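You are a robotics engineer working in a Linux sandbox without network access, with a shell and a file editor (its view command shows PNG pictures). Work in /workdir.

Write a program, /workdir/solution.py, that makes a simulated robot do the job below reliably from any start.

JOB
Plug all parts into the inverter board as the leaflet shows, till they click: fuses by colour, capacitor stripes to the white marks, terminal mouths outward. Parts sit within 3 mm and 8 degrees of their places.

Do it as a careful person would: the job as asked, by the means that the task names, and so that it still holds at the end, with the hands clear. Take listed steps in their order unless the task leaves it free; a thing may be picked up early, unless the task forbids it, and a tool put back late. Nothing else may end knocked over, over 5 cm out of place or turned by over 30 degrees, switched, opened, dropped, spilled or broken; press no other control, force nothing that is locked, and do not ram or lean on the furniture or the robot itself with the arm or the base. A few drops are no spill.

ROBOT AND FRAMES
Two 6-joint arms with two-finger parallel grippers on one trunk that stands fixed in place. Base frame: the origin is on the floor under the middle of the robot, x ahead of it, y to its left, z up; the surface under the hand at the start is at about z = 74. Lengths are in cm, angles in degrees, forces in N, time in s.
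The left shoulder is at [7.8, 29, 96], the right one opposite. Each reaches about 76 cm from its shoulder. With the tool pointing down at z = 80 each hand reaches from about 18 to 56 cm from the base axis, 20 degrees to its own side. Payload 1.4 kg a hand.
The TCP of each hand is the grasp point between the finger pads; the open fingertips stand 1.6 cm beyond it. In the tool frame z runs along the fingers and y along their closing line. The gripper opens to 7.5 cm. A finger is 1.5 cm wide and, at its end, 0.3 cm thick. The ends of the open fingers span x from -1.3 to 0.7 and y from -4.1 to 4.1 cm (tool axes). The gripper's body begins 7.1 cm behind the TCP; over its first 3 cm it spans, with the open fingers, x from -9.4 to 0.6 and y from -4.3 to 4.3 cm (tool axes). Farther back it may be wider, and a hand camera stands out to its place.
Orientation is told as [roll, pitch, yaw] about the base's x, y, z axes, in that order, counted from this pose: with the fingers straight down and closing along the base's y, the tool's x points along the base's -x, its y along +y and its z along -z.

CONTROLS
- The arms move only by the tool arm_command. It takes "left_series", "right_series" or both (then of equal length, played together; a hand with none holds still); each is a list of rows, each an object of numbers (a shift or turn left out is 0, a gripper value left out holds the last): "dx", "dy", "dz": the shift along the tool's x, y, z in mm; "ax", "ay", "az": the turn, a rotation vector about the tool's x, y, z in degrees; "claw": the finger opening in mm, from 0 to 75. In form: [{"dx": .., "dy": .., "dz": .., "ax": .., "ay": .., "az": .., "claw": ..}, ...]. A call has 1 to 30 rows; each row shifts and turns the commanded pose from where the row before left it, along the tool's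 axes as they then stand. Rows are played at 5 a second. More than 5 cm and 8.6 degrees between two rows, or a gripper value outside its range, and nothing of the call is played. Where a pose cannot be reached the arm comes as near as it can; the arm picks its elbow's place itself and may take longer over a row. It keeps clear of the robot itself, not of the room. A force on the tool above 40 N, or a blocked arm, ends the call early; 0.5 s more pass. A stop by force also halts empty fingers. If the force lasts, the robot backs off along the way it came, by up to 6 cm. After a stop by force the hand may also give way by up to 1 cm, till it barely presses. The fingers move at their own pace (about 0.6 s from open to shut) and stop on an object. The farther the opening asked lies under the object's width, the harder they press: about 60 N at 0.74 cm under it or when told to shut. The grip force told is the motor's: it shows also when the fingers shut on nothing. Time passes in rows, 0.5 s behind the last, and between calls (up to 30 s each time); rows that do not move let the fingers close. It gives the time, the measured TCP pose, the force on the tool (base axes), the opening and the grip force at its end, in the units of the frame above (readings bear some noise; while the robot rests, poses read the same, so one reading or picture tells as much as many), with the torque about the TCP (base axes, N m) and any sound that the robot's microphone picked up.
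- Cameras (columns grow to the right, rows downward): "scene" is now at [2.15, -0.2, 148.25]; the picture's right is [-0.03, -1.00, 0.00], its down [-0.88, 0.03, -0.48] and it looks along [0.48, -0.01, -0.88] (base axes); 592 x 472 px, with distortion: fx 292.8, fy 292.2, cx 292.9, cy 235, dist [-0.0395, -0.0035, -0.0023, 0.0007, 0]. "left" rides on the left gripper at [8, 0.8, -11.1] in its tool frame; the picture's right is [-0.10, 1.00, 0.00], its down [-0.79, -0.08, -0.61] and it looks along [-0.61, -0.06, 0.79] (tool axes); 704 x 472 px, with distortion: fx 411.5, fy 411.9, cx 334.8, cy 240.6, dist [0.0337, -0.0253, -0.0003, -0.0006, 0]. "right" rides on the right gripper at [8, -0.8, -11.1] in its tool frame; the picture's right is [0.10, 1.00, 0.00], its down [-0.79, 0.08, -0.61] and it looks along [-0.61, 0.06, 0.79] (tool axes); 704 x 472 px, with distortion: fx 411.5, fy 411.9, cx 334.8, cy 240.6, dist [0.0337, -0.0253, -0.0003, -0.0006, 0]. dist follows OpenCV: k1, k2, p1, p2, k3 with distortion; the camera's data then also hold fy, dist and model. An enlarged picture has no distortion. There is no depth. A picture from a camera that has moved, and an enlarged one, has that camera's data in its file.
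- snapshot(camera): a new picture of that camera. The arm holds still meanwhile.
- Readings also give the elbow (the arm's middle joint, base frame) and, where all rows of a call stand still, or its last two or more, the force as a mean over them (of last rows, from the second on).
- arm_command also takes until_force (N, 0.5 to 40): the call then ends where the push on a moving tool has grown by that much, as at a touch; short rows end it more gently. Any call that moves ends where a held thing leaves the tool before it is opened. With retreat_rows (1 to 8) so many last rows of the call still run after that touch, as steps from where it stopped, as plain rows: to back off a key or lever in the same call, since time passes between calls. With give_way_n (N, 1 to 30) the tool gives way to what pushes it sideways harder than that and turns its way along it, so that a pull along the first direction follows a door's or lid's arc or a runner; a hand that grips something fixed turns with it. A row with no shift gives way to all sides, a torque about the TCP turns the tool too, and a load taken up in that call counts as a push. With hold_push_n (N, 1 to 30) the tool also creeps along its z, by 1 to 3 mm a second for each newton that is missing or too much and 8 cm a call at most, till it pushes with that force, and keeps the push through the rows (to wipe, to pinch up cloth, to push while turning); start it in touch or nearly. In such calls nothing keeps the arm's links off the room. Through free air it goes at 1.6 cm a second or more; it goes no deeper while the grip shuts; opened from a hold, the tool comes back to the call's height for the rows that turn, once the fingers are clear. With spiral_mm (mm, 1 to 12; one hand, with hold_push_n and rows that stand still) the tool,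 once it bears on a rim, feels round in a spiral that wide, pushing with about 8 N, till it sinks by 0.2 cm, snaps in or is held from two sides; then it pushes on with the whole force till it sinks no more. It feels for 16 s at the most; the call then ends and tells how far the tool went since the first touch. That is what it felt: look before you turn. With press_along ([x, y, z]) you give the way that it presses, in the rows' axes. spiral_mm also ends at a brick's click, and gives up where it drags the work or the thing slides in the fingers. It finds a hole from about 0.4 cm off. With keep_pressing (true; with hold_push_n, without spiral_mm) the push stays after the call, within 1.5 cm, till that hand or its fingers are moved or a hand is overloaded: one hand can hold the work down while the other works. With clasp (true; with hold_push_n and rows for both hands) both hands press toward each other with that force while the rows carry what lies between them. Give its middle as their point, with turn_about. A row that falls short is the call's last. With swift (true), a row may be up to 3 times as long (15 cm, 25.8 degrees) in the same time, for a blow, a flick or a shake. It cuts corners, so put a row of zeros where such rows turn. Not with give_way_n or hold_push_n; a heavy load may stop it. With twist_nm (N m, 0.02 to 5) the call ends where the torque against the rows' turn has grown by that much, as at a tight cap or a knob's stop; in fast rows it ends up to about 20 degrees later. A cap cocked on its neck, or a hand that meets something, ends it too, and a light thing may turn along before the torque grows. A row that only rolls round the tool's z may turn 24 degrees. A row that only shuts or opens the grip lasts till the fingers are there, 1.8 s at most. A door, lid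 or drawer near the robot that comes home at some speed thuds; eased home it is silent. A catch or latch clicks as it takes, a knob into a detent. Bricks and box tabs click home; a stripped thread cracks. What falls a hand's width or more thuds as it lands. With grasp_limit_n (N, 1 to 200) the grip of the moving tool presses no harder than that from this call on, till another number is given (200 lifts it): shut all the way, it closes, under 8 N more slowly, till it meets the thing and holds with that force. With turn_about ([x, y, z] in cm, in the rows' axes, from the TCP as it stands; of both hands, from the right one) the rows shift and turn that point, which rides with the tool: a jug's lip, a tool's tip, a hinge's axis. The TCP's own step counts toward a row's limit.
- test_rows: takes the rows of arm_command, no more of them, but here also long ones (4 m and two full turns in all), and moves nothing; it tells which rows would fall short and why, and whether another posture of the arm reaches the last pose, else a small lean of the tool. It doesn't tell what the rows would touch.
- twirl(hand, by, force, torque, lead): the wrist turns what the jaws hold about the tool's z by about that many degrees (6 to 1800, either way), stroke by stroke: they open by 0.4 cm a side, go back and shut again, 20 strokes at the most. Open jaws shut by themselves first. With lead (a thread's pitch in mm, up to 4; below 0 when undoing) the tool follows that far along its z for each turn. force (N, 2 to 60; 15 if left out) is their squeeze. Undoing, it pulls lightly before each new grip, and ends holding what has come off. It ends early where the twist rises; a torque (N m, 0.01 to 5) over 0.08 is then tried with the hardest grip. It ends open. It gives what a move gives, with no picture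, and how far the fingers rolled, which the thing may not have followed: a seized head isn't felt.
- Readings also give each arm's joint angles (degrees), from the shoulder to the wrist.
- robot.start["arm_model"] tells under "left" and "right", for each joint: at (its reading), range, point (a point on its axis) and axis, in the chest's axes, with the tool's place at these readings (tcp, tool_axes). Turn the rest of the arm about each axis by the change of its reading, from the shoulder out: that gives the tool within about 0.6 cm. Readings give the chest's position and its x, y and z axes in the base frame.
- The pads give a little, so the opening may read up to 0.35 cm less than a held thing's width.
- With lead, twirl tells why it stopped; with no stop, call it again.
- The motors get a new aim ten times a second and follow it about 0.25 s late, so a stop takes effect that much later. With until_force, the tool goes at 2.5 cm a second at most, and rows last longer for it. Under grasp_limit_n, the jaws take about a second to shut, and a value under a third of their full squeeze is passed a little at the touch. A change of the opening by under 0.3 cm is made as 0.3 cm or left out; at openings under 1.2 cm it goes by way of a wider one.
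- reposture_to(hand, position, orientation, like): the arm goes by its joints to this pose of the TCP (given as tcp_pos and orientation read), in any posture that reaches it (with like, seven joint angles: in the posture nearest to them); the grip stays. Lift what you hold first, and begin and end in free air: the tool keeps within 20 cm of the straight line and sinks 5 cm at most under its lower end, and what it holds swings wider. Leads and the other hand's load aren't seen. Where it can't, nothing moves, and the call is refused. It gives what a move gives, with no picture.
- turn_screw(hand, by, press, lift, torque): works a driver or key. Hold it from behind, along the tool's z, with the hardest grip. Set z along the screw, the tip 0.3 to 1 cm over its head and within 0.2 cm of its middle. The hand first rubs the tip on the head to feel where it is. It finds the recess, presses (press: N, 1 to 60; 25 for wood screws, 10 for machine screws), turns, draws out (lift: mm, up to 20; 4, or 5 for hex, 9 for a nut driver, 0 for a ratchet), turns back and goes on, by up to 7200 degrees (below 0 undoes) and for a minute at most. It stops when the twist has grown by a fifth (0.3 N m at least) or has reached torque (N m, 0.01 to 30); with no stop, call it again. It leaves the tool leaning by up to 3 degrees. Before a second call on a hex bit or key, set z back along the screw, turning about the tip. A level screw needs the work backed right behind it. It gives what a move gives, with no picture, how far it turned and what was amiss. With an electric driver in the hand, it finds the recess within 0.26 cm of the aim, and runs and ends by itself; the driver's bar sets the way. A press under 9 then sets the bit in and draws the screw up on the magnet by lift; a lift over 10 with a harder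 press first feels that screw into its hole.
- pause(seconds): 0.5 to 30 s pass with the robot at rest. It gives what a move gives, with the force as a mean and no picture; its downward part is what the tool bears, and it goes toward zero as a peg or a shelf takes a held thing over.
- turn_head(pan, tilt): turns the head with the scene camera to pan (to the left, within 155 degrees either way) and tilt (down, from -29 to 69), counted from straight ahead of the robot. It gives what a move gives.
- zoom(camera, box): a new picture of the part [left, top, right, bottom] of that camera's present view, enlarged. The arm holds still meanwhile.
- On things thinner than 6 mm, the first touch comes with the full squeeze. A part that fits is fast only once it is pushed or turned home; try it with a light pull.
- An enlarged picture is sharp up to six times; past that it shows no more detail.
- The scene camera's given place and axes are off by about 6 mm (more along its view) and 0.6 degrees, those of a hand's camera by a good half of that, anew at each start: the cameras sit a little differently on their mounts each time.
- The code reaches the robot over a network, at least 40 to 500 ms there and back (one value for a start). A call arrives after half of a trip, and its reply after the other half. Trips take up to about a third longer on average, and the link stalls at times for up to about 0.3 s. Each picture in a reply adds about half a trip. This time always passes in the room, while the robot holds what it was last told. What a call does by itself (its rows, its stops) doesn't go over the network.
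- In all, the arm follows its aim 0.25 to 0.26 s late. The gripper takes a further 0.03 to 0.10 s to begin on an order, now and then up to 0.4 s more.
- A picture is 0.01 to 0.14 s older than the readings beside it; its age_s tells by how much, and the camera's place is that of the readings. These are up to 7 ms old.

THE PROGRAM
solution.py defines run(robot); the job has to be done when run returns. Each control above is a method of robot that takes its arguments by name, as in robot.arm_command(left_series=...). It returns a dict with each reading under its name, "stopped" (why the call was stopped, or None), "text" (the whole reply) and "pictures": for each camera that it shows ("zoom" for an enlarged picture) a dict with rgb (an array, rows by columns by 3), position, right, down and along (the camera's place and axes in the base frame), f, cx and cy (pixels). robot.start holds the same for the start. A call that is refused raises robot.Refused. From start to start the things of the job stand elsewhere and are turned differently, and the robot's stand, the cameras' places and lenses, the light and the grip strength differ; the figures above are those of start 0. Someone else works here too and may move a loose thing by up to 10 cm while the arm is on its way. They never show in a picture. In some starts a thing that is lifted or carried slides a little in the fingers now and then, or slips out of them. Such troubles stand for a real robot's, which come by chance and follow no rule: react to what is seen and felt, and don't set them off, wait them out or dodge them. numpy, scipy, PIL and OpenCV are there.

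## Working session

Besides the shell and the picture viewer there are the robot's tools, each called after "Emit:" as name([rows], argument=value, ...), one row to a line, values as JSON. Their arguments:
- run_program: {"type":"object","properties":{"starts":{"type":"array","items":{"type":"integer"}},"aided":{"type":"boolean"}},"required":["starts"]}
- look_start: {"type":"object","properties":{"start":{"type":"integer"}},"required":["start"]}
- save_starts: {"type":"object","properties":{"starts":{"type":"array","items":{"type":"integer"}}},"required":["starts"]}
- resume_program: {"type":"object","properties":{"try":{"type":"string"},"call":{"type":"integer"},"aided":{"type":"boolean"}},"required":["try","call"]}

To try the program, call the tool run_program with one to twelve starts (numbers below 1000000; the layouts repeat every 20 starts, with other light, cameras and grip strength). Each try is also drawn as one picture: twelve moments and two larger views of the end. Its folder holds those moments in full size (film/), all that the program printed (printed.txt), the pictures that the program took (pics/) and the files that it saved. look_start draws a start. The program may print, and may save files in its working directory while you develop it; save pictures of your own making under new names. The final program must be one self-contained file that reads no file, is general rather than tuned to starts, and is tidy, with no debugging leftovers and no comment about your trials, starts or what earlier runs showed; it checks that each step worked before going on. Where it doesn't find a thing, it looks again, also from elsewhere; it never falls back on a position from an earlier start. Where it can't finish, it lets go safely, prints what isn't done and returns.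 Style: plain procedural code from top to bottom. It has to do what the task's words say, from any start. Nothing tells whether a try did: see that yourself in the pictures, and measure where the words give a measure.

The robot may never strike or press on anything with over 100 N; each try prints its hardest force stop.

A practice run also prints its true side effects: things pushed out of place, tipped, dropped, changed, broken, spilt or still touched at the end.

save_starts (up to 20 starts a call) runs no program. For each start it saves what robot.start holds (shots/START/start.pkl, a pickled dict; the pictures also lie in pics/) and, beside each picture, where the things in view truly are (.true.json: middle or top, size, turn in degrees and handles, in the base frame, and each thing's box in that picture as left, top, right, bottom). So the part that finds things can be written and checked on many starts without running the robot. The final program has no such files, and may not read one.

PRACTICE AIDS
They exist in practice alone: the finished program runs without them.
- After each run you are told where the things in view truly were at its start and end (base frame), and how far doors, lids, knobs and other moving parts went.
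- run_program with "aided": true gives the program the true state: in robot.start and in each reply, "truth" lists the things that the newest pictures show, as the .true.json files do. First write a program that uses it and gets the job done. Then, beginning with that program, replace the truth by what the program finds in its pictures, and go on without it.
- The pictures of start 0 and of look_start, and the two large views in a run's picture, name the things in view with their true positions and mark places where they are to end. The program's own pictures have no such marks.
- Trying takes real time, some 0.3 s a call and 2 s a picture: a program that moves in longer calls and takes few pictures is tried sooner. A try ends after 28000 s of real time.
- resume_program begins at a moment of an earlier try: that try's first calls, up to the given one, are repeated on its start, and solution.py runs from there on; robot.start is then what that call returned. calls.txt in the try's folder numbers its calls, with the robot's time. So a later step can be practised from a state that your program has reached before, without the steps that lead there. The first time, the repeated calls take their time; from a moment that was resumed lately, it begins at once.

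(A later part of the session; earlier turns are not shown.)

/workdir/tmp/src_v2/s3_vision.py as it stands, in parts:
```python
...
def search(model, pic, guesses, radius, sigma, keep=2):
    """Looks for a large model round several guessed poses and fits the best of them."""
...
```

```bash
cd /workdir; cat > dev/sum.sh <<'E'
#!/bin/bash
# one line per try: part:seconds/landings(troubles)
for d in "$@"; do python3 - $d <<'P'
import sys,re
out=[];n=a=0;ex=''
for l in open(sys.argv[1]+'/out.txt'):
    if ' LAND ' in l: n+=1
    elif ' ABOVE ' in l: a+=1
    elif 'lay at' in l: ex+='P'
    elif ' taken ' in l and 'NOT' not in l: ex+='H'
    elif 'NOT taken' in l: ex+='h'
    elif 'TROUBLE' in l: ex+='!%s'%re.match(r'\[(\d+)',l)[1]+' '
    elif '=====' in l:
        m=re.search(r'\[(\d+).*===== (.*) (True|False) took (\d+)',l); out.append('%s@%s:%ss %d/%d %s%s'%(m[2][:4],m[1],m[4],n,a,ex.strip(),' FAIL'*(m[3]=='False'))); n=a=0; ex=''
print(sys.argv[1][5:],' | '.join(out))
P
done
E
chmod +x dev/sum.sh; dev/sum.sh runs/022*
```

```text
022_start14 chok@104:130s 1/1 H | tran@137:57s 2/2  | capa@163:52s 1/2  | capa@211:99s 2/2 H | capa@290:159s 4/4 !216 H | heat@348:125s 2/2 PH | driv@424:168s 1/2 HP!377 H | rela@473:93s 2/2 H | rela@507:78s 1/2 H | oran@539:65s 1/1 H | gree@579:72s 2/2  | yell@603:42s 1/1  | term@623:36s 1/1  | term@699:176s 1/1 HhHhHh!657 PH
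022_start5 chok@96:100s 1/1 H | tran@129:59s 1/1 H | capa@159:46s 1/2 !133 | capa@223:96s 4/5  | capa@255:65s 1/1 H | heat@309:101s 1/1 !265 !268 H | driv@354:87s 2/2 H | rela@391:69s 1/1 H | rela@424:59s 1/1 H | oran@451:38s 1/1  | gree@704:384s 18/20 H!664 PH | yell@761:90s 3/4 H | term@784:32s 1/1  | term@805:32s 1/1 
022_start8 chok@249:343s 14/16 !72 !81 H | tran@282:81s 1/1 H | capa@302:40s 1/1  | capa@345:93s 1/1 !304 H | capa@392:124s 1/1 PH | heat@432:75s 1/1 H | driv@465:76s 1/1 H | rela@502:73s 1/1 H | rela@534:75s 1/1 H | oran@562:45s 1/1  | gree@596:56s 2/2  | yell@638:82s 1/1 hH | term@668:47s 2/2  | term@700:50s 2/2 
022_start9 chok@117:167s 1/1 PH | tran@151:83s 1/1 H | capa@173:50s 1/1  | capa@197:59s 1/1  | capa@253:173s 1/3 PH | heat@297:96s 2/2 H | driv@332:80s 1/1 H | rela@366:73s 1/1 H | rela@411:113s 1/1 PH | oran@455:91s 2/2 H | gree@498:92s 2/3 H | yell@521:50s 1/1  | term@543:43s 1/2  | term@563:39s 1/1 
```

```bash
cd /workdir && cp -r src tmp/src_v3 2>/dev/null; ls src dev runs | head -80; wc -l src/*; cat dev/sum.sh; dev/sum.sh runs/022*
```

```text
dev:
__pycache__
ba.py
boardm.py
data.py
e1.py
e2.py
e3.py
ed.py
f1.py
kin.py
lands.sh
lib.py
mot.py
partm.py
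plot.py
sum.sh
tail.py
vis.py
x1.py
x2.py
x3.py

runs:
002_start1
003_start0
004_start0
004_start20
004_start40
004_start60
005_start0
005_start11
005_start13
005_start14
005_start3
005_start4
005_start6
005_start7
005_start8
005_start9
006_start0
006_start4
007_start0
007_start1
007_start2
007_start20
008_start0
008_start1
009_start0
009_start1
010_start0
010_start2
011_start0
011_start2
011_start3
012_start1
013_start1
014_start0
014_start1
014_start2
014_start3
015_start13
016_start13
016_start6
016_start7
016_start9
017_start14
017_start3
017_start6
017_start8
018_start14
018_start8
019_start14
020_start14
020_start3
020_start5
020_start8
021_start8
022_start14
022_start5
   148 src/s1_geometry.py
   224 src/s2_models.py
   197 src/s3_vision.py
   281 src/s4_arms.py
   187 src/s5_room.py
   114 src/s6_setup.py
   221 src/s7_find.py
   269 src/s8_plan.py
   183 src/s9a_track.py
   380 src/s9b_skills.py
  2204 total
#!/bin/bash
# one line per try: part:seconds/landings(troubles)
for d in "$@"; do python3 - $d <<'P'
import sys,re
out=[];n=a=0;ex=''
for l in open(sys.argv[1]+'/out.txt'):
    if ' LAND ' in l: n+=1
    elif ' ABOVE ' in l: a+=1
    elif 'lay at' in l: ex+='P'
    elif ' taken ' in l and 'NOT' not in l: ex+='H'
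    elif 'NOT taken' in l: ex+='h'
    elif 'TROUBLE' in l: ex+='!%s'%re.match(r'\[(\d+)',l)[1]+' '
    elif '=====' in l:
        m=re.search(r'\[(\d+).*===== (.*) (True|False) took (\d+)',l); out.append('%s@%s:%ss %d/%d %s%s'%(m[2][:4],m[1],m[4],n,a,ex.strip(),' FAIL'*(m[3]=='False'))); n=a=0; ex=''
print(sys.argv[1][5:],' | '.join(out))
P
done
022_start14 chok@104:130s 1/1 H | tran@137:57s 2/2  | capa@163:52s 1/2  | capa@211:99s 2/2 H | capa@290:159s 4/4 !216 H | heat@348:125s 2/2 PH | driv@424:168s 1/2 HP!377 H | rela@473:93s 2/2 H | rela@507:78s 1/2 H | oran@539:65s 1/1 H | gree@579:72s 2/2  | yell@603:42s 1/1  | term@623:36s 1/1  | term@699:176s 1/1 HhHhHh!657 PH
022_start5 chok@96:100s 1/1 H | tran@129:59s 1/1 H | capa@159:46s 1/2 !133 | capa@223:96s 4/5  | capa@255:65s 1/1 H | heat@309:101s 1/1 !265 !268 H | driv@354:87s 2/2 H | rela@391:69s 1/1 H | rela@424:59s 1/1 H | oran@451:38s 1/1  | gree@704:384s 18/20 H!664 PH | yell@761:90s 3/4 H | term@784:32s 1/1  | term@805:32s 1/1 
022_start8 chok@249:343s 14/16 !72 !81 H | tran@282:81s 1/1 H | capa@302:40s 1/1  | capa@345:93s 1/1 !304 H | capa@392:124s 1/1 PH | heat@432:75s 1/1 H | driv@465:76s 1/1 H | rela@502:73s 1/1 H | rela@534:75s 1/1 H | oran@562:45s 1/1  | gree@596:56s 2/2  | yell@638:82s 1/1 hH | term@668:47s 2/2  | term@700:50s 2/2 
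022_start9 chok@117:167s 1/1 PH | tran@151:83s 1/1 H | capa@173:50s 1/1  | capa@197:59s 1/1  | capa@253:173s 1/3 PH | heat@297:96s 2/2 H | driv@332:80s 1/1 H | rela@366:73s 1/1 H | rela@411:113s 1/1 PH | oran@455:91s 2/2 H | gree@498:92s 2/3 H | yell@521:50s 1/1  | term@543:43s 1/2  | term@563:39s 1/1 
```

```bash
cd /workdir && cat src/s9b_skills.py
```

```text
# ---------------------------------------------------------------- taking, passing on and laying down

def back_off(hand, opening):
    """Opens the fingers and draws them back along their own axis."""
    grip(hand, opening)
    glide(hand, tool(hand) @ BACK, speed=5, rest=0)


def close_in(hand, goal):
    """Brings the open fingers to a pose along their own axis, in steps. Returns whether they got there."""
    if norm(offset(goal @ BACK, tool(hand)) * [1, 1, 0.2, 0.05, 0.05, 0.05]) > 0.35:
        glide(hand, goal @ pose([0, 0, -3.1]), learn=True)
    glide(hand, goal @ pose([0, 0, -1.5]), speed=3, learn=True)
    say('  half way', offset(goal @ pose([0, 0, -1.5]), tool(hand)), forces(hand), 'open', gap(hand))  #dev
    for _ in range(2):
        glide(hand, goal, speed=3)
        say('  close_in', offset(goal, tool(hand)), forces(hand))  #dev
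        miss = offset(goal, tool(hand))[:3]
        if norm(miss * [1, 0.7, 0.8]) < 0.4:
            break
    return norm(miss * [1, 0.7, 0.8]) < 0.55


def lookout(part, hand, T):
    """Pose T, raised as far as the camera needs to see the part over what stands in front of it."""
    points = carry(part.pose, part_balls(part.kind)[:27, :3])
    points = (points + middle(part.kind, part.pose)) / 2
    solids = [planes(carry(B, box(*(2 * half)))) for B, half, name in obstacles(part) if name not in ('bench', 'holder')]
    poses = [T] + [P for P in (pose([0, 0, 4]) @ T, pose([0, 0, 8]) @ T) if np.isfinite(strain(hand, P))]
    return min(poses, key=lambda P: hidden(points, (P @ mount(hand))[:3, 3], solids).mean() + 0.03 * P[2, 3])


def pick(part, take):
    """Takes a resting part, unless a close look shows that it calls for another grasp."""
    _, hand, G, width = take

    def costs():
        blocks = round_about(part, middle(part.kind, part.pose))
        return pick_costs((part.pose @ G)[None], np.array([width]), blocks, SPARES)[:, 0]

    choice = costs().argmin()
    park(OTHER[hand])
    if not allowed(hand, [part.pose @ G @ BACK, part.pose @ G]):
        S.misses += [part.pose @ G] * 3
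        say('  not allowed')  #dev
        return
    travel(hand, lookout(part, hand, part.pose @ G @ BACK), claw=width + 2 * SPARES[choice], rest=3)
    if not examine(part, hand):
        return
    goal = part.pose @ G
    if not np.isfinite(costs().min() + strain(hand, goal) + strain(hand, goal @ BACK)):
        return
    if costs()[choice] > costs().min() + 1:
        grip(hand, width + 2 * SPARES[costs().argmin()])
    S.misses.append(goal)
    there = close_in(hand, goal)
    if there:
        grip(hand, 0)
    say('  gripped', gap(hand), 'of', width)  #dev
    if not there or not 0.35 < gap(hand) < width + 0.45:
        back_off(hand, max(width + 1.5, gap(hand)))
        raise Trouble('the grip on the %s missed' % part.name)
    part.hand, part.hold = hand, squared(part.kind, inv(tool(hand)) @ part.pose)
    glide(hand, pose([0, 0, 1.5]) @ tool(hand) @ pose([0, 0, -1.5 * (lean(goal) < 15)]), speed=3)
    look_held(part)
    S.misses.pop()


def hand_over(part, seat, where):
    """Passes a part to the other hand, which takes it with the given grasp, unless it has slid on the way."""
    giver, kind, (_, taker, G, width) = part.hand, part.kind, seat
    travel(giver, where @ inv(part.hold), rest=3)
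    look_held(part)
    T = tool(giver) @ part.hold
    rooms = [between_hands(inv(part.hold)[None], np.array([gap(giver) + 0.08]), G[None], np.array([width]), spare)[0]
             for spare in SPARES[:4]]
    if not part.firm or norm(offset(where, T)[3:]) > 12 or max(rooms) < 0:
        return
    opening = width + 2 * next(spare for spare, room in zip(SPARES, rooms) if room >= min(max(rooms) - 0.1, 0.4))
    travel(taker, T @ G @ BACK, claw=opening, rest=3)
    for _ in range(3):
        held_at, T, pic = tool(giver), tool(giver) @ part.hold, snapshot(taker, part)
        score, seen = rate(kind, pic, spotted(kind, pic, [T], 0.8, 1)[0], [0.3] * 3 + [1.5] * 3, prior=T)
        say('  taker sees', score, offset(T @ G, seen @ G), 'q', joints(giver), joints(taker), 'rooms', np.array(rooms)); show('taker', pic, [(kind.model, seen)], middle(kind, seen))  #dev
        T = seen if score > 0.4 else T
        if close_in(taker, T @ G) and norm(offset(held_at, tool(giver))[:3]) < 0.35:
            grip(taker, 0)
            say('  taken', gap(taker), 'of', width, forces(taker), 'giver moved', offset(held_at, tool(giver))[:3])  #dev
            if max(width - 0.6, 0.35) < gap(taker) < width + 0.35:
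                part.hand, part.hold = taker, squared(kind, inv(tool(taker)) @ tool(giver) @ inv(held_at) @ T)
                back_off(giver, gap(giver) + 2 * SPARE + 0.1)
                park(giver)
                return look_held(part)
        say('  NOT taken; giver moved', offset(held_at, tool(giver))[:3])  #dev
        back_off(taker, opening)
        look_held(part)
    part.firm = False
    raise Trouble('the %s hand missed the %s' % (taker, part.name))


def lay_down(part, seats):
    hand, width = part.hand, gap(part.hand) + 0.1
    T = plan_laying(part, seats, width)
    say('  lay at', middle(part.kind, T), 'up', T[2, :3], 'lean', lean(T @ inv(part.hold)))  #dev
    goal = T @ inv(part.hold)
    park(OTHER[hand])
    travel(hand, pose([0, 0, 2.5]) @ goal)
    check_grip(part)
    glide(hand, pose([0, 0, -0.05]) @ goal)
    part.hand, part.pose, part.laid = None, T, part.laid + 1
    back_off(hand, width + 2 * SPARE)


# ---------------------------------------------------------------- plugging in

HOVER = 2.2  # run-up of the pins, over which the joints take up their friction
ERRORS = box(*[np.arange(-0.36, 0.37, 0.04)] * 2)  # by how much the pictures may misplace the pins


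def caught(miss, blur):
    """The chance that pins which are so far off find their holes."""
    return 1 / (1 + np.exp((norm(miss) - 0.11) / blur))


def sight_seat(part, target):
    """Looks at the held part and the board in one picture. Returns the part's pose in the frame of its place.

    S.seat is that place as the arm's readings have it.
    """
    pic, slot = snapshot(part.hand, BOARD), inv(S.board) @ target
    T, _, quality = fit(BOARD, [pic], S.seat @ inv(slot), [0.5] * 3 + [1] * 3, reaches=(7, 5, 4, 3, 2, 1.5, 1.2, 1.2))
    if quality < 0.5:
        say('  weak board', quality)  #dev
        T, _, quality = max((T, _, quality), search(BOARD, pic, [S.board], 32, [0.7] * 3 + [2] * 3), key=lambda f: f[2])
    if quality > 0.38:
        S.seat = T @ slot
    else: say('  NO BOARD', quality)  #dev
    look_held(part, pic)
    return offset(S.seat, tool(part.hand) @ part.hold)


def next_aim(view, high, misses):
    """Where the holes most likely are, given the places where the pins have not gone in.

    The pictures tell least about the part's distance. Pins that touch too high show how far along the view it is off.
    """
    places, unsure = high * view + ERRORS, unit(view)
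    belief = (1 + (ERRORS @ unsure / 0.11) ** 2 / 4 + (ERRORS @ [-unsure[1], unsure[0]] / 0.06) ** 2 / 4) ** -3
    for miss in misses:
        belief *= 1 - 0.7 * caught(places - miss, 0.02)
    return places[(caught(ERRORS[:, None] - ERRORS, 0.04) @ belief).argmax()]


def plug(part, target):
    """Sets the pins down where the picture shows their holes, or else close by, and presses the part home."""
    hand, pin, planned = part.hand, part.kind.pin, part.hold
    park(OTHER[hand])
    travel(hand, pose([0, 0, pin + HOVER]) @ target @ inv(part.hold), rest=3)
    S.seat, S.clicked = target, False
    view = carry(inv(target), (tool(hand) @ mount(hand))[:3, 3]) - [0, 0, pin + HOVER]
    high, gap_left, misses = 0, 0.7, []
    for attempt in range(16):
        aim = next_aim(view[:2] / view[2], high, misses)
        glide(hand, S.seat @ pose([*aim, pin + high + gap_left]) @ inv(part.hold), learn=True)
        place = sight_seat(part, target) - [0, 0, pin, 0, 0, 0]
        say(' ABOVE', attempt, 'aim', aim, 'place', place + [0, 0, pin, 0, 0, 0], 'seat', offset(target, S.seat), 'lean', lean(tool(hand)), 'u', view[:2] / view[2], 'high', high)  #dev
        if not part.firm or norm(offset(planned, part.hold) * [1, 1, 1, 0.05, 0.05, 0.05]) > 0.6 \
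                or not np.isfinite(strain(hand, target @ inv(part.hold), 57)):
            return
        if place[2] < high + 0.2:
            gap_left = min(gap_left + 0.35, 1.4)
        elif norm(place[:2] - aim) < 0.7 and norm(place[3:]) < 3:
            set_down(hand, carry(part.hold, [0, 0, -pin]), carry(S.seat, [*aim, high]))
            landed = offset(S.seat, tool(hand) @ part.hold)
            say(' LAND', 'place', landed, 'pin', pin, forces(hand))  #dev
            pressed = press_home(part, target, landed[2], pin + high, 20 if attempt % 4 == 3 else 12)
            misses += [landed[:2], pressed[:2]]
            higher = np.clip(pressed[2] - pin - 0.03, -0.7, 0.7) - high
            high += higher * (0.9 if higher > 0 else 0.4)
        if S.clicked:
            part.hand, part.pose, part.seated = None, target, True
            back_off(hand, gap(hand) + 2 * SPARE)
            part.seated = S.clicked
            return
        glide(hand, S.seat @ pose([*aim, pin + high + HOVER]) @ inv(part.hold), speed=5)
    part.firm = False
    raise Trouble('the %s does not find its holes' % part.name)


def press_home(part, target, height, touching, first):
    """Presses harder and harder while the part sinks below its touching height, till it clicks, and then eases off.

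    Returns where the part was last seen, in the frame of its place.
    """
    hand, place = part.hand, np.array([0, 0, height])
    for force in (first, 22, 30):
        bottom = pose([0, 0, -np.clip(place[2], 0, 0.4)]) @ tool(hand)
        start, push = S.aim[hand], thrust(hand, (tool(hand) @ part.hold)[:3, 3], force)
        end = leading(hand, [solve(hand, bottom)])[-1] + push
        try:
            play(hand, [start + (end - start) * share for share in (0.25, 0.5, 0.75, 1)], rest=2)
        except Trouble:
            if not S.clicked:
                raise
        if not S.clicked:
            place = sight_seat(part, target)
            say(' PRESS', force, 'place', place, forces(hand), S.clicked)  #dev
        else: say(' PRESS', force, 'snap', forces(hand))  #dev
        if S.clicked or place[2] > touching - (0.15 if force < 22 else 0.3):
            break
    play(hand, [(S.aim[hand] + joints(hand)) / 2, joints(hand)], rest=0)
    return place


# ---------------------------------------------------------------- the job

NO_SEATS = {hand: [] for hand in HANDS}


def present_grasp(part):
    """The grasp with which a part is held, rated like the nearest of its kind's grasps."""
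    table, G = grasps_of(part.kind), inv(part.hold)
    k = [norm(((table.pose - G)[:, :3] * [2, 2, 2, 1]).reshape(-1, 12)).argmin()]
    return SimpleNamespace(pose=G[None], width=table.width[k], cost=table.cost[k], aside=table.aside[k])


def pass_on(part, target, seats):
    """Plugs a held part in, or gives it to the other hand, or lays it down: whichever promises most."""
    hand, grasp, limit = part.hand, present_grasp(part), detour_cost(part, seats) + 3
    if not part.firm or norm(offset(part.hold, squared(part.kind, part.hold))[3:]) > 5:
        return lay_down(part, seats)
    direct = min([seat[0] for seat in seatings(part, target, hand, grasp, 1)] + [limit])
    take = (grasp.cost[0], hand, grasp.pose[0], grasp.width[0])
    cost, _, seat, where = handover(part, [take], seats[OTHER[hand]], direct - 2 * (direct < limit))
    say('OPTIONS', part.name, hand, 'direct', direct, 'handover', cost if seat else None, 'limit', limit)  #dev
    if seat:
        hand_over(part, seat, where)
    elif direct < limit:
        plug(part, target)
    else:
        lay_down(part, seats)


def fetch(name, seats):
    """Takes the handiest loose part of a kind."""
    if name in missing():
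        survey({name})
    plans = [(*plan_fetch(part, seats), part) for part in loose_parts() if part.name == name and part.pose is not None]
    cost, take, part = min(plans, key=lambda plan: plan[0], default=(0, None, None))
    if take is None:
        for part in loose_parts():
            part.pose = None
        raise Trouble('no %s is within reach' % name)
    say('FETCH', name, take[1], 'cost', cost, 'at', middle(part.kind, part.pose), 'lean', lean(part.pose @ take[2]), 'w', take[3])  #dev
    pick(part, take)


def recover():
    """After trouble: notes what has left the fingers and lifts the hands off whatever they touch."""
    call('pause', seconds=1)
    for hand in HANDS:
        part = held_by(hand)
        if part and gap(hand) < 0.35:
            part.hand = part.pose = None
        if clearance(placed(tool(hand), carried_balls(hand, gap(hand))), obstacles()) < 1:
            with suppress(Trouble):
                glide(hand, pose([0, 0, 2.5]) @ tool(hand))


def filled(target):
    return any(part.seated and part.pose is target for part in S.parts)


def fill(name, target):
    """Gets a part of that name into its place, as far as that can be done."""
    seats = all_seatings(next(part for part in S.parts if part.name == name and not part.seated), target)
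    for _ in range(24):
        checkpoint()  #dev
        part = held_by('left') or held_by('right')
        try:
            if part is None:
                fetch(name, seats)
            elif part.name != name:
                lay_down(part, NO_SEATS)
            else:
                pass_on(part, target, seats)
        except Trouble as trouble:
            print('Trying again:', trouble)
            say('TROUBLE', trouble)  #dev
            recover()
        if filled(target):
            return


def inspect(places):
    """Looks at the board from above. A part that is not in its place, or the wrong way round, counts as loose again."""
    for hand in HANDS:
        park(hand)
    pic = zoom('scene', S.board[:3, 3], 4.5)
    for part in S.parts:
        if part.seated and any(part.pose is target for _, target in places):
            kind, view, turned = part.kind, dict(pic, hiders=hiders(part)), part.pose @ turn(z=180)
            right, wrong = (rate(kind, view, T, [0.15, 0.15, 0.1, 1, 1, 2])[0] for T in (part.pose, turned))
            say('  inspect', part.name, right, wrong)  #dev
            if kind is KINDS['capacitor'] and wrong > right + 0.08:
                part.seated, part.pose = False, turned
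            elif right < 0.25:
                part.seated, part.pose = False, None
    cv2.imwrite('o%04d_inspect.jpg' % len(LOG), overlay(pic, [(p.kind.model, p.pose) for p in S.parts if p.seated][-3:], 2))  #dev


def read_places():
    """Each step's places as (name, pose), with the fuses sorted by the colours of the labels on the board."""
    steps = [[(name, S.board @ pose(slot)) for name, slot in step] for step in STEPS]
    pic = zoom('scene', S.board[:3, 3], 4.5)
    for step in steps:
        names, targets = zip(*step)
        if names[0].endswith('fuse'):
            label = box(np.arange(-1.4, 1.5, 0.2), (-2, -1.6), (-1.3,))
            colours = np.float32([[np.median(colours_at(pic, carry(T, label)), axis=0) for T in targets]])
            hues = cv2.cvtColor(colours * S.balance['scene'], cv2.COLOR_RGB2HSV)[0, :, 0]
            say('  label hues', hues)  #dev
            step[:] = zip(min(itertools.permutations(names), key=lambda order: np.sqrt(
                abs(hues - [np.mean(SHADES[KINDS[name].colour][0]) for name in order])).sum()), targets)
    return steps


def get_ready():
    """Finds the board and the fixtures, calibrates the arms and finds the parts."""
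    for hand in HANDS:
        park(hand)
    call('turn_head', pan=0, tilt=58)
    find_board()
    find_stand()
    balance([S.lens['scene']])
    map_fixtures(scene_tiles())
    S.fixtures.append(UNKNOWN)
    for hand in HANDS:
        calibrate_arm(hand)
    survey(set(KINDS))


def let_go(hand):
    """Lays down what the hand holds, or else lowers it over the bench as far as there is room, and takes the hand away."""
    for _ in range(3):
        try:
            if held_by(hand):
                lay_down(held_by(hand), NO_SEATS)
            return park(hand)
        except Trouble:
            recover()
    with suppress(Trouble):
        if held_by(hand):
            travel(hand, pose([30, 8 * SIDE[hand], 88], DOWN))
            room = clearance(placed(tool(hand), carried_balls(hand, gap(hand))), obstacles())
            glide(hand, pose([0, 0, min(0.2 - room, 0)]) @ tool(hand))
            back_off(hand, gap(hand) + 2 * SPARE)


def run(robot):
    begin(robot)
    try:
        get_ready()
        for places in read_places():
            for _ in range(2):
                for name, target in places:
                    if not filled(target):
                        fill(name, target)
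                with suppress(Trouble):
                    inspect(places)
                if all(filled(target) for _, target in places):
                    break
    except Trouble as trouble:
        print('Giving up:', trouble)
    for hand in HANDS:
        let_go(hand)
    left = [part.name for part in S.parts if not part.seated]
    print('Not plugged in: ' + ', '.join(left) if left else 'All parts are plugged in.')
```

```bash
cd /workdir && cat src/s4_arms.py src/s5_room.py
```

```text
# ---------------------------------------------------------------- readings and calibration
# Each arm has 24 corrections: joint offsets, joint give under load, a nudge of its base and one of its camera.

CORRECTION_MEAN = np.r_[np.zeros(6), 0, 0.05, 0.02, 0.27, 0.15, 0, np.zeros(12)]
CORRECTION_SIGMA = np.r_[0.7, 0.5, 0.5, 2.5, 1.8, 1.5, 0.01, 0.04, 0.04, 0.12, 0.2, 0.01,
                         1.2, 0.7, 0.7, 0.4, 0.5, 0.5, 0.3, 0.3, 0.3, 0.25, 0.25, 0.25]
BACKLASH = np.array([0.17, 0.07, 0.02, 0.05, 0.05, 0.06])
STIFFNESS = np.array([80, 80, 80, 10, 10, 10])  # N m per radian


def call(name, **arguments):
    try:
        reply = getattr(S.robot, name)(**arguments)
    except S.robot.Refused as refusal:
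        raise Trouble('%s was refused: %s' % (name, refusal))
    if 'left_tcp_pos' in reply:
        S.now = reply
    for sound in re.findall(r'\b(snap|pop)\b', ' '.join(re.findall('heard:.*', reply['text']))):
        S.clicked = sound == 'snap'
    return reply


def read_tool(hand):
    R = Rotation.from_euler('xyz', S.now[hand + '_orientation'], degrees=True).as_matrix()
    return pose(S.now[hand + '_tcp_pos'], R @ DOWN)


def gap(hand):
    return S.now[hand + '_finger_gap']


def joints(hand):
    """The joint readings, made finer with the reading of the tool's place."""
    q = np.delete(S.now[hand + '_joint angles'], 2)
    miss = carry(inv(forward(hand, q)), S.now[hand + '_tcp_pos'])
    return q + np.linalg.lstsq(joint_twists(hand, q, np.eye(4))[:3], miss, rcond=0.05)[0]


def loads(hand, q):
    """The torque (N m) that the arm's weight puts on each joint."""
    tool, places, axes = chain(hand, q)
    centres = np.vstack([(places[1:4] + places[2:5]) / 2, places[4], carry(tool, [-3.5, 0, -9])])
    weights = np.array([0.128, 0.098, 0.044, 0.039, 0.078]) * (np.arange(1, 6) >= np.arange(6)[:, None])
    arms = ((centres - places[:, None]) * weights[..., None]).sum(1)
    return arms[:, 0] * axes[:, 1] - arms[:, 1] * axes[:, 0]


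def stand(hand):
    shoulder = pose([6, 30 * SIDE[hand], 96])
    return nudge(shoulder, S.correction[hand][12:18]) @ inv(shoulder)


def mount(hand):
    return nudge(S.mount[hand], S.correction[hand][18:])


def true_joints(hand, q):
    return q + S.correction[hand][:6] + S.correction[hand][6:12] * loads(hand, q)


def settled_joints(hand):
    """The joint readings, less the play that the last motion has taken up."""
    q = joints(hand)
    return q - BACKLASH * S.way[hand]


def tool_at(hand, q):
    return stand(hand) @ forward(hand, true_joints(hand, q))


def tool(hand):
    """Where the tool truly is."""
    return tool_at(hand, settled_joints(hand))


def rough_joints(hand, T):
    """The readings at which the tool is about at T, or at each of a stack of poses."""
    c = S.correction[hand]
    return inverse(hand, inv(stand(hand)) @ T) - c[:6] - c[6:12] * [0, 10, 5.2, 0.4, 0, 0]


def solve(hand, T):
    """The readings at which the tool is truly at T."""
    q = rough_joints(hand, T)
    return q + inverse(hand, inv(stand(hand)) @ T) - true_joints(hand, q)


def weigh(information, shift, angle):
    """A whitening matrix for a fit, with a floor under its errors."""
    spread = inv(information + 1e-4 * np.eye(6)) + np.diag([shift ** 2] * 3 + [angle ** 2] * 3)
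    return np.linalg.cholesky(inv(spread)).T


def calibrate(hand):
    """Fits the arm's corrections to all sightings of the board and of the hand's own fingers."""
    for _ in range(3):
        c = S.correction[hand]
        A, b = [np.diag(1 / CORRECTION_SIGMA)], [(CORRECTION_MEAN - c) / CORRECTION_SIGMA]
        for q, seen, white in S.sightings[hand] + S.finger_sightings[hand]:
            frame = mount(hand) @ seen
            J = np.zeros((6, 24))
            J[:, 18:] = lever(seen)
            if q is None:
                miss = offset(frame, np.eye(4))
            else:
                miss = offset(tool_at(hand, q) @ frame, S.board)
                J[:, :6] = joint_twists(hand, true_joints(hand, q), frame)
                J[:, 6:12] = J[:, :6] * loads(hand, q)
                J[:, 12:18] = lever(inv(pose([6, 30 * SIDE[hand], 96])) @ S.board)
            trust = 1 if _ == 0 else 1 / np.sqrt(1 + norm(white @ miss) ** 2 / 25)
            A.append(trust * white @ J)
            b.append(trust * white @ miss)
        S.correction[hand] = c + np.linalg.lstsq(np.vstack(A), np.concatenate(b), rcond=None)[0]


def lever(T):
    """How a frame that lies at T in another is nudged by a nudge of that other (6 x 6)."""
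    R = T[:3, :3]
    return np.block([[R.T, (np.radians(np.cross(np.eye(3), T[:3, 3])) @ R).T], [np.zeros((3, 3)), R.T]])


# ---------------------------------------------------------------- pictures

def given_pose(pic):
    U, _, V = np.linalg.svd(np.c_[pic['right'], pic['down'], pic['along']])
    return pose(pic['position'], U @ V)


def hiders(skip=None):
    """The hands, the fixtures and the parts that are held or seated, as solids in the world."""
    solids = [s for hand in HANDS for s in moved(hand_solids(gap(hand)), tool(hand), 0.06)]
    names = ('stand', 'holder') + ('base', 'board', 'socket') * (skip is not BOARD)
    solids += [planes(carry(T, box(*(2 * half - 0.1)))) for T, half, name in S.fixtures if name in names]
    for part in S.parts:
        if (part.seated or part.hand) and part is not skip:
            T = tool(part.hand) @ part.hold if part.hand else part.pose
            solids += moved([planes(box(*part.kind.size[:2], (0, part.kind.size[2])))], T, 0.08)
    return solids


def dress(pic, camera, skip):
    pic = dict(pic, camera=camera, hiders=hiders(skip))
    pic['pose'] = S.scene_fix @ given_pose(pic) if camera == 'scene' else tool(camera) @ mount(camera)
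    return pic


def snapshot(camera, skip=None):
    pic = dress(call('snapshot', camera=camera)['pictures'][camera], camera, skip)
    S.lens[camera] = pic
    return pic


def zoom(camera, point, times, skip=None):
    """An enlarged picture round a point of the world."""
    whole = dict(S.lens[camera])
    if camera != 'scene':
        whole['pose'] = tool(camera) @ mount(camera)
    size = np.array(whole['rgb'].shape[1::-1])
    corner = np.clip(pixel(whole, point) - size / times / 2, 0, size - size / times)
    reply = call('zoom', camera=camera, box=[int(v) for v in (*corner, *(corner + size / times))])
    return dress(reply['pictures']['zoom'], camera, skip)


# ---------------------------------------------------------------- moving
# S.aim holds the commanded joints. Friction keeps each joint behind its aim, as a rule by S.lag and just now by S.trail,
# so fine moves aim that far ahead.

def row(step):
    return dict(zip(('dx', 'dy', 'dz', 'ax', 'ay', 'az'), (step * [10, 10, 10, 1, 1, 1]).tolist()))


def rows_to(hand, aims):
    """Rows that take the commanded pose through the given joint angles."""
    rows, q, A = [], S.aim[hand], forward(hand, S.aim[hand])
    for aim in aims:
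        for count in itertools.count(1):
            poses = [A] + [forward(hand, q + (aim - q) * (k + 1) / count) for k in range(count)]
            steps = np.array([offset(a, b) for a, b in zip(poses, poses[1:])])
            if norm(steps[:, :3]).max() < 4 and norm(steps[:, 3:]).max() < 8.4:
                break
        rows += [row(step) for step in steps]
        q, A = aim, poses[-1]
    return rows


def play(hand, aims, claw=None, rest=1, **options):
    """Plays a path of commanded joint angles."""
    aims = [np.clip(aim, LOW + 0.3, HIGH - 0.3) for aim in aims]
    rows = rows_to(hand, aims) + [{'dx': 0.} for _ in range(rest)]
    if claw is not None:
        rows[0]['claw'] = float(np.clip(10 * claw, 0, 75))
    before = joints(hand)
    if aims:
        S.aim[hand], S.trail[hand] = aims[-1], np.zeros(6)
    for first in range(0, len(rows), 30):
        reply = call('arm_command', **{hand + '_series': rows[first:first + 30]}, **options)
        S.adrift[hand] |= 'out of reach' in reply['text']
        if reply['stopped']:
            for each in HANDS:
                S.aim[each], S.adrift[each] = joints(each), True
            raise Trouble('the %s arm was stopped: %s' % (hand, reply['stopped']))
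    q = joints(hand)
    ahead = S.aim[hand] - q
    S.way[hand] = np.where(abs(q - before) > 0.15, np.sign(np.where(abs(ahead) > 0.2, ahead, q - before)), S.way[hand])


def anchor(hand):
    """Makes the commanded pose a known one again. The hand has to be in free air."""
    q = np.clip(joints(hand), LOW + 1, HIGH - 1)
    T = forward(hand, q)
    angles = Rotation.from_matrix(T[:3, :3] @ DOWN).as_euler('xyz', degrees=True)
    with suppress(Trouble):
        call('reposture_to', hand=hand, position=T[:3, 3].tolist(), orientation=angles.tolist(),
             like=np.insert(q, 2, 0).tolist())
        S.adrift[hand] = False
    S.aim[hand] = q


def leading(hand, path):
    """Aims that make the joints follow a path of wanted angles in spite of their friction."""
    path = np.vstack([settled_joints(hand), path])
    way = np.sign(path[-1] - path[0]) * (abs(path[-1] - path[0]) > 0.12)
    lag = np.where(way > 0, *S.lag[hand])
    lag += 0.8 * (S.trail[hand] * way > 0) * (abs(S.trail[hand]) - lag)
    return list(path + np.where(way == 0, S.way[hand] * BACKLASH, way * (lag + BACKLASH)))


def learn_lag(hand, motion):
    """Notes how far the joints trail their aims after they have turned by so much in free air."""
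    q = joints(hand)
    trail = np.clip(S.aim[hand] - q, -2.2, 2.2)
    S.trail[hand] = trail * (abs(motion) > 0.4) * (trail * motion > 0)
    for side, known in zip((1, -1), S.lag[hand]):
        known += 0.2 * (q[2] > 55) * (S.trail[hand] * side > 0) * np.clip(abs(trail) - known, -0.5, 0.5)


def thrust(hand, point, force):
    """How far the aims have to lead the soft joints to press straight down on a point with that force."""
    arms = np.degrees(joint_twists(hand, joints(hand), inv(tool(hand)) @ pose(point))[2]) / 100
    return np.degrees(-force * arms / STIFFNESS)


def glide(hand, goal, speed=2.5, learn=False, push=None, **options):
    """Moves the tool in a straight line to a true pose, at so many cm a second, and then adds a thrust, if any."""
    start, before = tool(hand), joints(hand)
    step = offset(start, goal)
    count = int(max(norm(step[:3]) * 5 / speed, norm(step[3:]) / speed, 1.5) + 0.5)
    aims = leading(hand, [solve(hand, between(start, goal, (k + 1) / count)) for k in range(count)])
    if push is not None:
        aims += [aims[-1] + push * share for share in (0, 0.33, 0.67, 1)]
    play(hand, aims, **{'rest': 2, **options})
    if learn:
        learn_lag(hand, joints(hand) - before)


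def set_down(hand, tip, point):
    """Lowers a point of the tool frame on to a point just below it and lets it bear there lightly.

    The wrist steers, in small steps, while the other joints rest in their friction. Then the shoulder alone goes down.
    """
    shoulder_lag = max(S.trail[hand][1], S.lag[hand][0, 1])
    for steps_left in range(9, -1, -1):
        q, T, step = joints(hand), tool(hand) @ pose(tip), np.zeros(6)
        J = T[:3, :3] @ joint_twists(hand, q, pose(tip))[:3]
        step[[1, 3, 4]] = np.linalg.solve(J[:, [1, 3, 4]], point - T[:3, 3])
        aim = q + (S.lag[hand][0] - S.lag[hand][1]) / 2
        if norm(J[:2, 3:] @ step[3:]) < 0.11 - 0.006 * steps_left or not steps_left:
            break
        way = np.sign(step) * (abs(step) > 0.09) * [0, 0, 0, 1, 1, 0]
        lead = way * (np.where(way > 0, *S.lag[hand]) + BACKLASH * (1 - way * S.way[hand]))
        aim = np.where(way == 0, aim, q + step + lead)
        play(hand, [(S.aim[hand] + aim) / 2, aim])
    say('   steered', 9 - steps_left, norm(J[:2, 3:] @ step[3:]), 'q3', q[2])  #dev
    down, push = (q + step + shoulder_lag + 0.6 - aim) * np.eye(6)[1], thrust(hand, point, 4)
    play(hand, [aim + down * share for share in (0.5, 0.7, 0.85, 1, 1)] + [aim + down + push * share for share in (0.5, 1)])


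def grip(hand, opening, **options):
    play(hand, [], claw=opening, rest=3, **options)


# ---------------------------------------------------------------- keeping clear of things
# An obstacle is a box: (pose of its middle, half sizes, name). A hand is a set of balls: rows of place and radius.

def block(T, *spans, name=''):
    corners = box(*spans)
    return T @ pose(corners.mean(0)), np.ptp(corners, axis=0) / 2, name


STAND = ((-20, 16.4), 84, (80.2, 86.4))  # the robot's stand reaches over the bench
UNKNOWN = block(np.eye(4), (0, 200), 400, (0, TABLE_Z + 6), name='all that may stand on the bench')


def part_blocks(part_kind, T, name=''):
    size = part_kind.size
    ends = part_kind.model.corners[part_kind.model.corners[:, 2] < -0.1]
    return [block(T, size[0], size[1], (0, size[2]), name=name),
            block(T, *zip(ends.min(0)[:2], ends.max(0)[:2]), (-part_kind.pin, 0), name=name)]


def finger_balls():
    """One finger, measured from the edge of the gap."""
    balls = []
    table = np.array([(z, *x, *y) for z, x, y in FINGER[::-1]])
    for z in (1.5, 1.0, 0.4, -0.3, -1.33, -2.4, -3.6, -5.2, -7.1):
        back, front, inner, outer = (np.interp(z, table[:, 0], column) for column in table[:, 1:].T)
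        for x in np.linspace(back, front, 3 if z > 0 else 4 if z > -3 else 5):
            balls += [(x, y, z, 0.035 * (1.5 - z)) for y in (inner, outer)]
    return np.array(balls)


FINGER_BALLS = finger_balls()
BODY_BALLS = np.array([(x, y, -8.7, 1.9) for x in (-8, -5.4, -2.8, -0.3) for y in (-4, -1.4, 1.4, 4)]
                      + [(-4.4, 0, -12.5, 3.8), (-4.4, 0, -16.6, 4.4), (1.5, 0, -12.6, 1.6), (4.5, 0, -12.6, 1.6),
                         (8.6, 0, -12, 2.3)])
HAND_BALLS = np.vstack([FINGER_BALLS, FINGER_BALLS * [1, -1, 1, 1], BODY_BALLS])
JAW = np.repeat([0.5, -0.5, 0], [len(FINGER_BALLS), len(FINGER_BALLS), len(BODY_BALLS)])[:, None] * [0, 1, 0, 0]


def hand_balls(opening):
    return HAND_BALLS + np.multiply.outer(opening, JAW)


def placed(T, balls):
    """Balls carried to a pose, or to each of a stack of poses."""
    points = balls[..., :3] @ np.swapaxes(T[..., :3, :3], -1, -2) + T[..., None, :3, 3]
    return np.concatenate([points, np.broadcast_to(balls[..., 3:], (*points.shape[:-1], 1))], -1)


def arm_balls(hand, q):
    """The links above the hand."""
    _, places, axes = chain(hand, true_joints(hand, q))
    centres = [places[2] + (places[3] - places[2]) * share for share in (0, 0.25, 0.5, 0.75, 1)]
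    return placed(stand(hand), np.c_[centres + [places[4] + 4 * axes[4], places[4] - 4 * axes[4]],
                                     [6, 4.5, 4.5, 4.5, 4.6, 3.7, 3.7]])


def part_balls(part_kind):
    """Points all over a part, in its own frame."""
    (w, t, h), pin = part_kind.size, part_kind.pin
    points = itertools.product(np.linspace(-w / 2, w / 2, 3), (-t / 2, 0, t / 2), (0, h / 2, h))
    tips = part_kind.model.corners[part_kind.model.corners[:, 2] < 0.01 - pin]
    points = np.vstack([list(points), box(*zip(tips.min(0)[:2], tips.max(0)[:2]), (-pin,))])
    return np.c_[points, np.zeros(len(points))]


def clearance(balls, blocks):
    """The least distance between a set of balls (or each of a stack of sets) and the boxes; below 0 they overlap."""
    balls = balls.astype(np.float32)
    frames, halves = (np.array([b[k] for b in blocks], np.float32) for k in (0, 1))
    x, y, z = (abs(balls[..., :3] @ frames[:, :3, k].T - (frames[:, :3, k] * frames[:, :3, 3]).sum(1)) - halves[:, k]
               for k in range(3))
    outside = np.sqrt(np.maximum(x, 0) ** 2 + np.maximum(y, 0) ** 2 + np.maximum(z, 0) ** 2)
    return (outside + np.minimum(np.maximum(np.maximum(x, y), z), 0) - balls[..., 3:]).min((-1, -2))


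def near(blocks, point, distance):
    return [b for b in blocks if clearance(np.r_[point, 0][None], [b]) < distance]


def apart(a, b):
    """The least distance between two sets of balls, or between the sets of two stacks."""
    a, b = a[..., :, None, :], b[..., None, :, :]
    return (norm(a[..., :3] - b[..., :3]) - a[..., 3] - b[..., 3]).min((-1, -2))


def obstacles(skip=None):
    blocks = list(S.fixtures)
    for part in S.parts:
        if part is not skip and part.pose is not None and part.hand is None:
            blocks += part_blocks(part.kind, part.pose, part.name)
    return blocks


def held_by(hand):
    return next((part for part in S.parts if part.hand == hand), None)


def carried_balls(hand, opening):
    """The hand and what it holds, in the tool frame."""
    part = held_by(hand)
    return np.vstack([hand_balls(opening)] + ([placed(part.hold, part_balls(part.kind))] if part else []))


def path_room(hand, path, balls, blocks, other):
    """How much room is to spare along a path of joint angles. Less is asked for close to its two ends."""
    samples = [path[0]]
    for a, b in zip(path, path[1:]):
        count = int((abs(b - a) * [1, 1, 0.8, 0.5, 0.4, 0.3]).max() / 2.5) + 1
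        samples += [a + (b - a) * (k + 1) / count for k in range(count)]
    ends, least = [tool_at(hand, path[0]), tool_at(hand, path[-1])], 99.
    for q in samples[1:-1]:
        T = tool_at(hand, q)
        away = min(norm(T[:3, 3] - end[:3, 3]) + 0.1 * norm(offset(end, T)[3:]) for end in ends)
        all_balls = np.vstack([placed(T, balls), arm_balls(hand, q)])
        room = min(clearance(all_balls, blocks), apart(all_balls[::2], other) - 0.5)
        least = min(least, room - min(0.3 + 0.3 * away, 2.2))
        if least < -1:
            break
    return least


def route(hand, goal, opening):
    """A path of joint angles to the goal that keeps clear of everything: straight, or by one or two waypoints."""
    start, rest = joints(hand), OTHER[hand]
    balls, blocks = carried_balls(hand, opening), obstacles()
    other = np.vstack([placed(tool(rest), carried_balls(rest, gap(rest))), arm_balls(rest, joints(rest))])
    rng = np.random.default_rng(0)

    def raised(q, height):
        return rough_joints(hand, pose([0, 0, height]) @ tool_at(hand, q))

    paths = [[]]
    for height in (2, 4, 7, 11):
        paths += [[raised((start + goal) / 2, height)], [raised(start, height)], [raised(goal, height)],
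                  [raised(start, height), raised(goal, height)]]
    for spread in np.linspace(0.2, 1.5, 150):
        shift = rng.normal(size=6) * [15, 15, 20, 30, 25, 40] * spread + np.array([0, -12, 5, 0, 0, 0]) * spread
        paths.append([start + (goal - start) * share + shift for share in ((0.5,), (0.1, 0.9))[rng.integers(2)]])
    best = (-99, None)
    for vias in paths:
        if all(slack(q) > 1.5 for q in vias):
            room = path_room(hand, [start] + vias + [goal], balls, blocks, other)
            best = max(best, (room, vias), key=lambda b: b[0])
            if room > 0:
                break
    if best[0] < -0.9:
        raise Trouble('no clear way for the %s arm' % hand)
    return best[1] + [goal]


def allowed(hand, poses):
    """Whether the arm's own guard lets it reach these poses so close to the stand."""
    if clearance(placed(np.array(poses), hand_balls(7.5)), [S.stand]).min() > 3:
        return True
    aims = [S.aim[hand], (S.aim[hand] + solve(hand, poses[0])) / 2] + [solve(hand, T) for T in poses]
    rows = [row(offset(forward(hand, a), forward(hand, b))) for a, b in zip(aims, aims[1:])]
    return "robot's body" not in call('test_rows', **{hand + '_series': rows})['text']


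def travel(hand, goal, claw=None, rest=2):
    """Takes the arm through free air to a true pose or to given joint angles."""
    if S.adrift[hand]:
        anchor(hand)
    goal = solve(hand, goal) if np.ndim(goal) == 2 else np.array(goal, float)
    if slack(goal) < -1:
        raise Trouble('the %s arm does not reach that far' % hand)
    path = route(hand, goal, max(gap(hand), claw or 0))
    last = goal - ([joints(hand)] + path)[-2]
    way = np.clip(last / 1.5, -1, 1)
    path[-1] = goal + way * np.where(way > 0, *S.lag[hand])
    slow = path[-1] - last * min(0.5, 2.5 / max(abs(last).max(), 0.1))
    play(hand, path[:-1] + [slow, path[-1]], claw, rest)
    if rest and abs(joints(hand) - goal).max() > 4:
        S.adrift[hand] = True
        raise Trouble('the %s arm did not arrive' % hand)
    if rest > 2:
        learn_lag(hand, last)


PARKED = np.array([-61., 5, 95, 80, 90, 0])


def park(hand, claw=None):
    if abs(joints(hand) - PARKED).max() > 5:
        travel(hand, PARKED, claw, rest=0)
```

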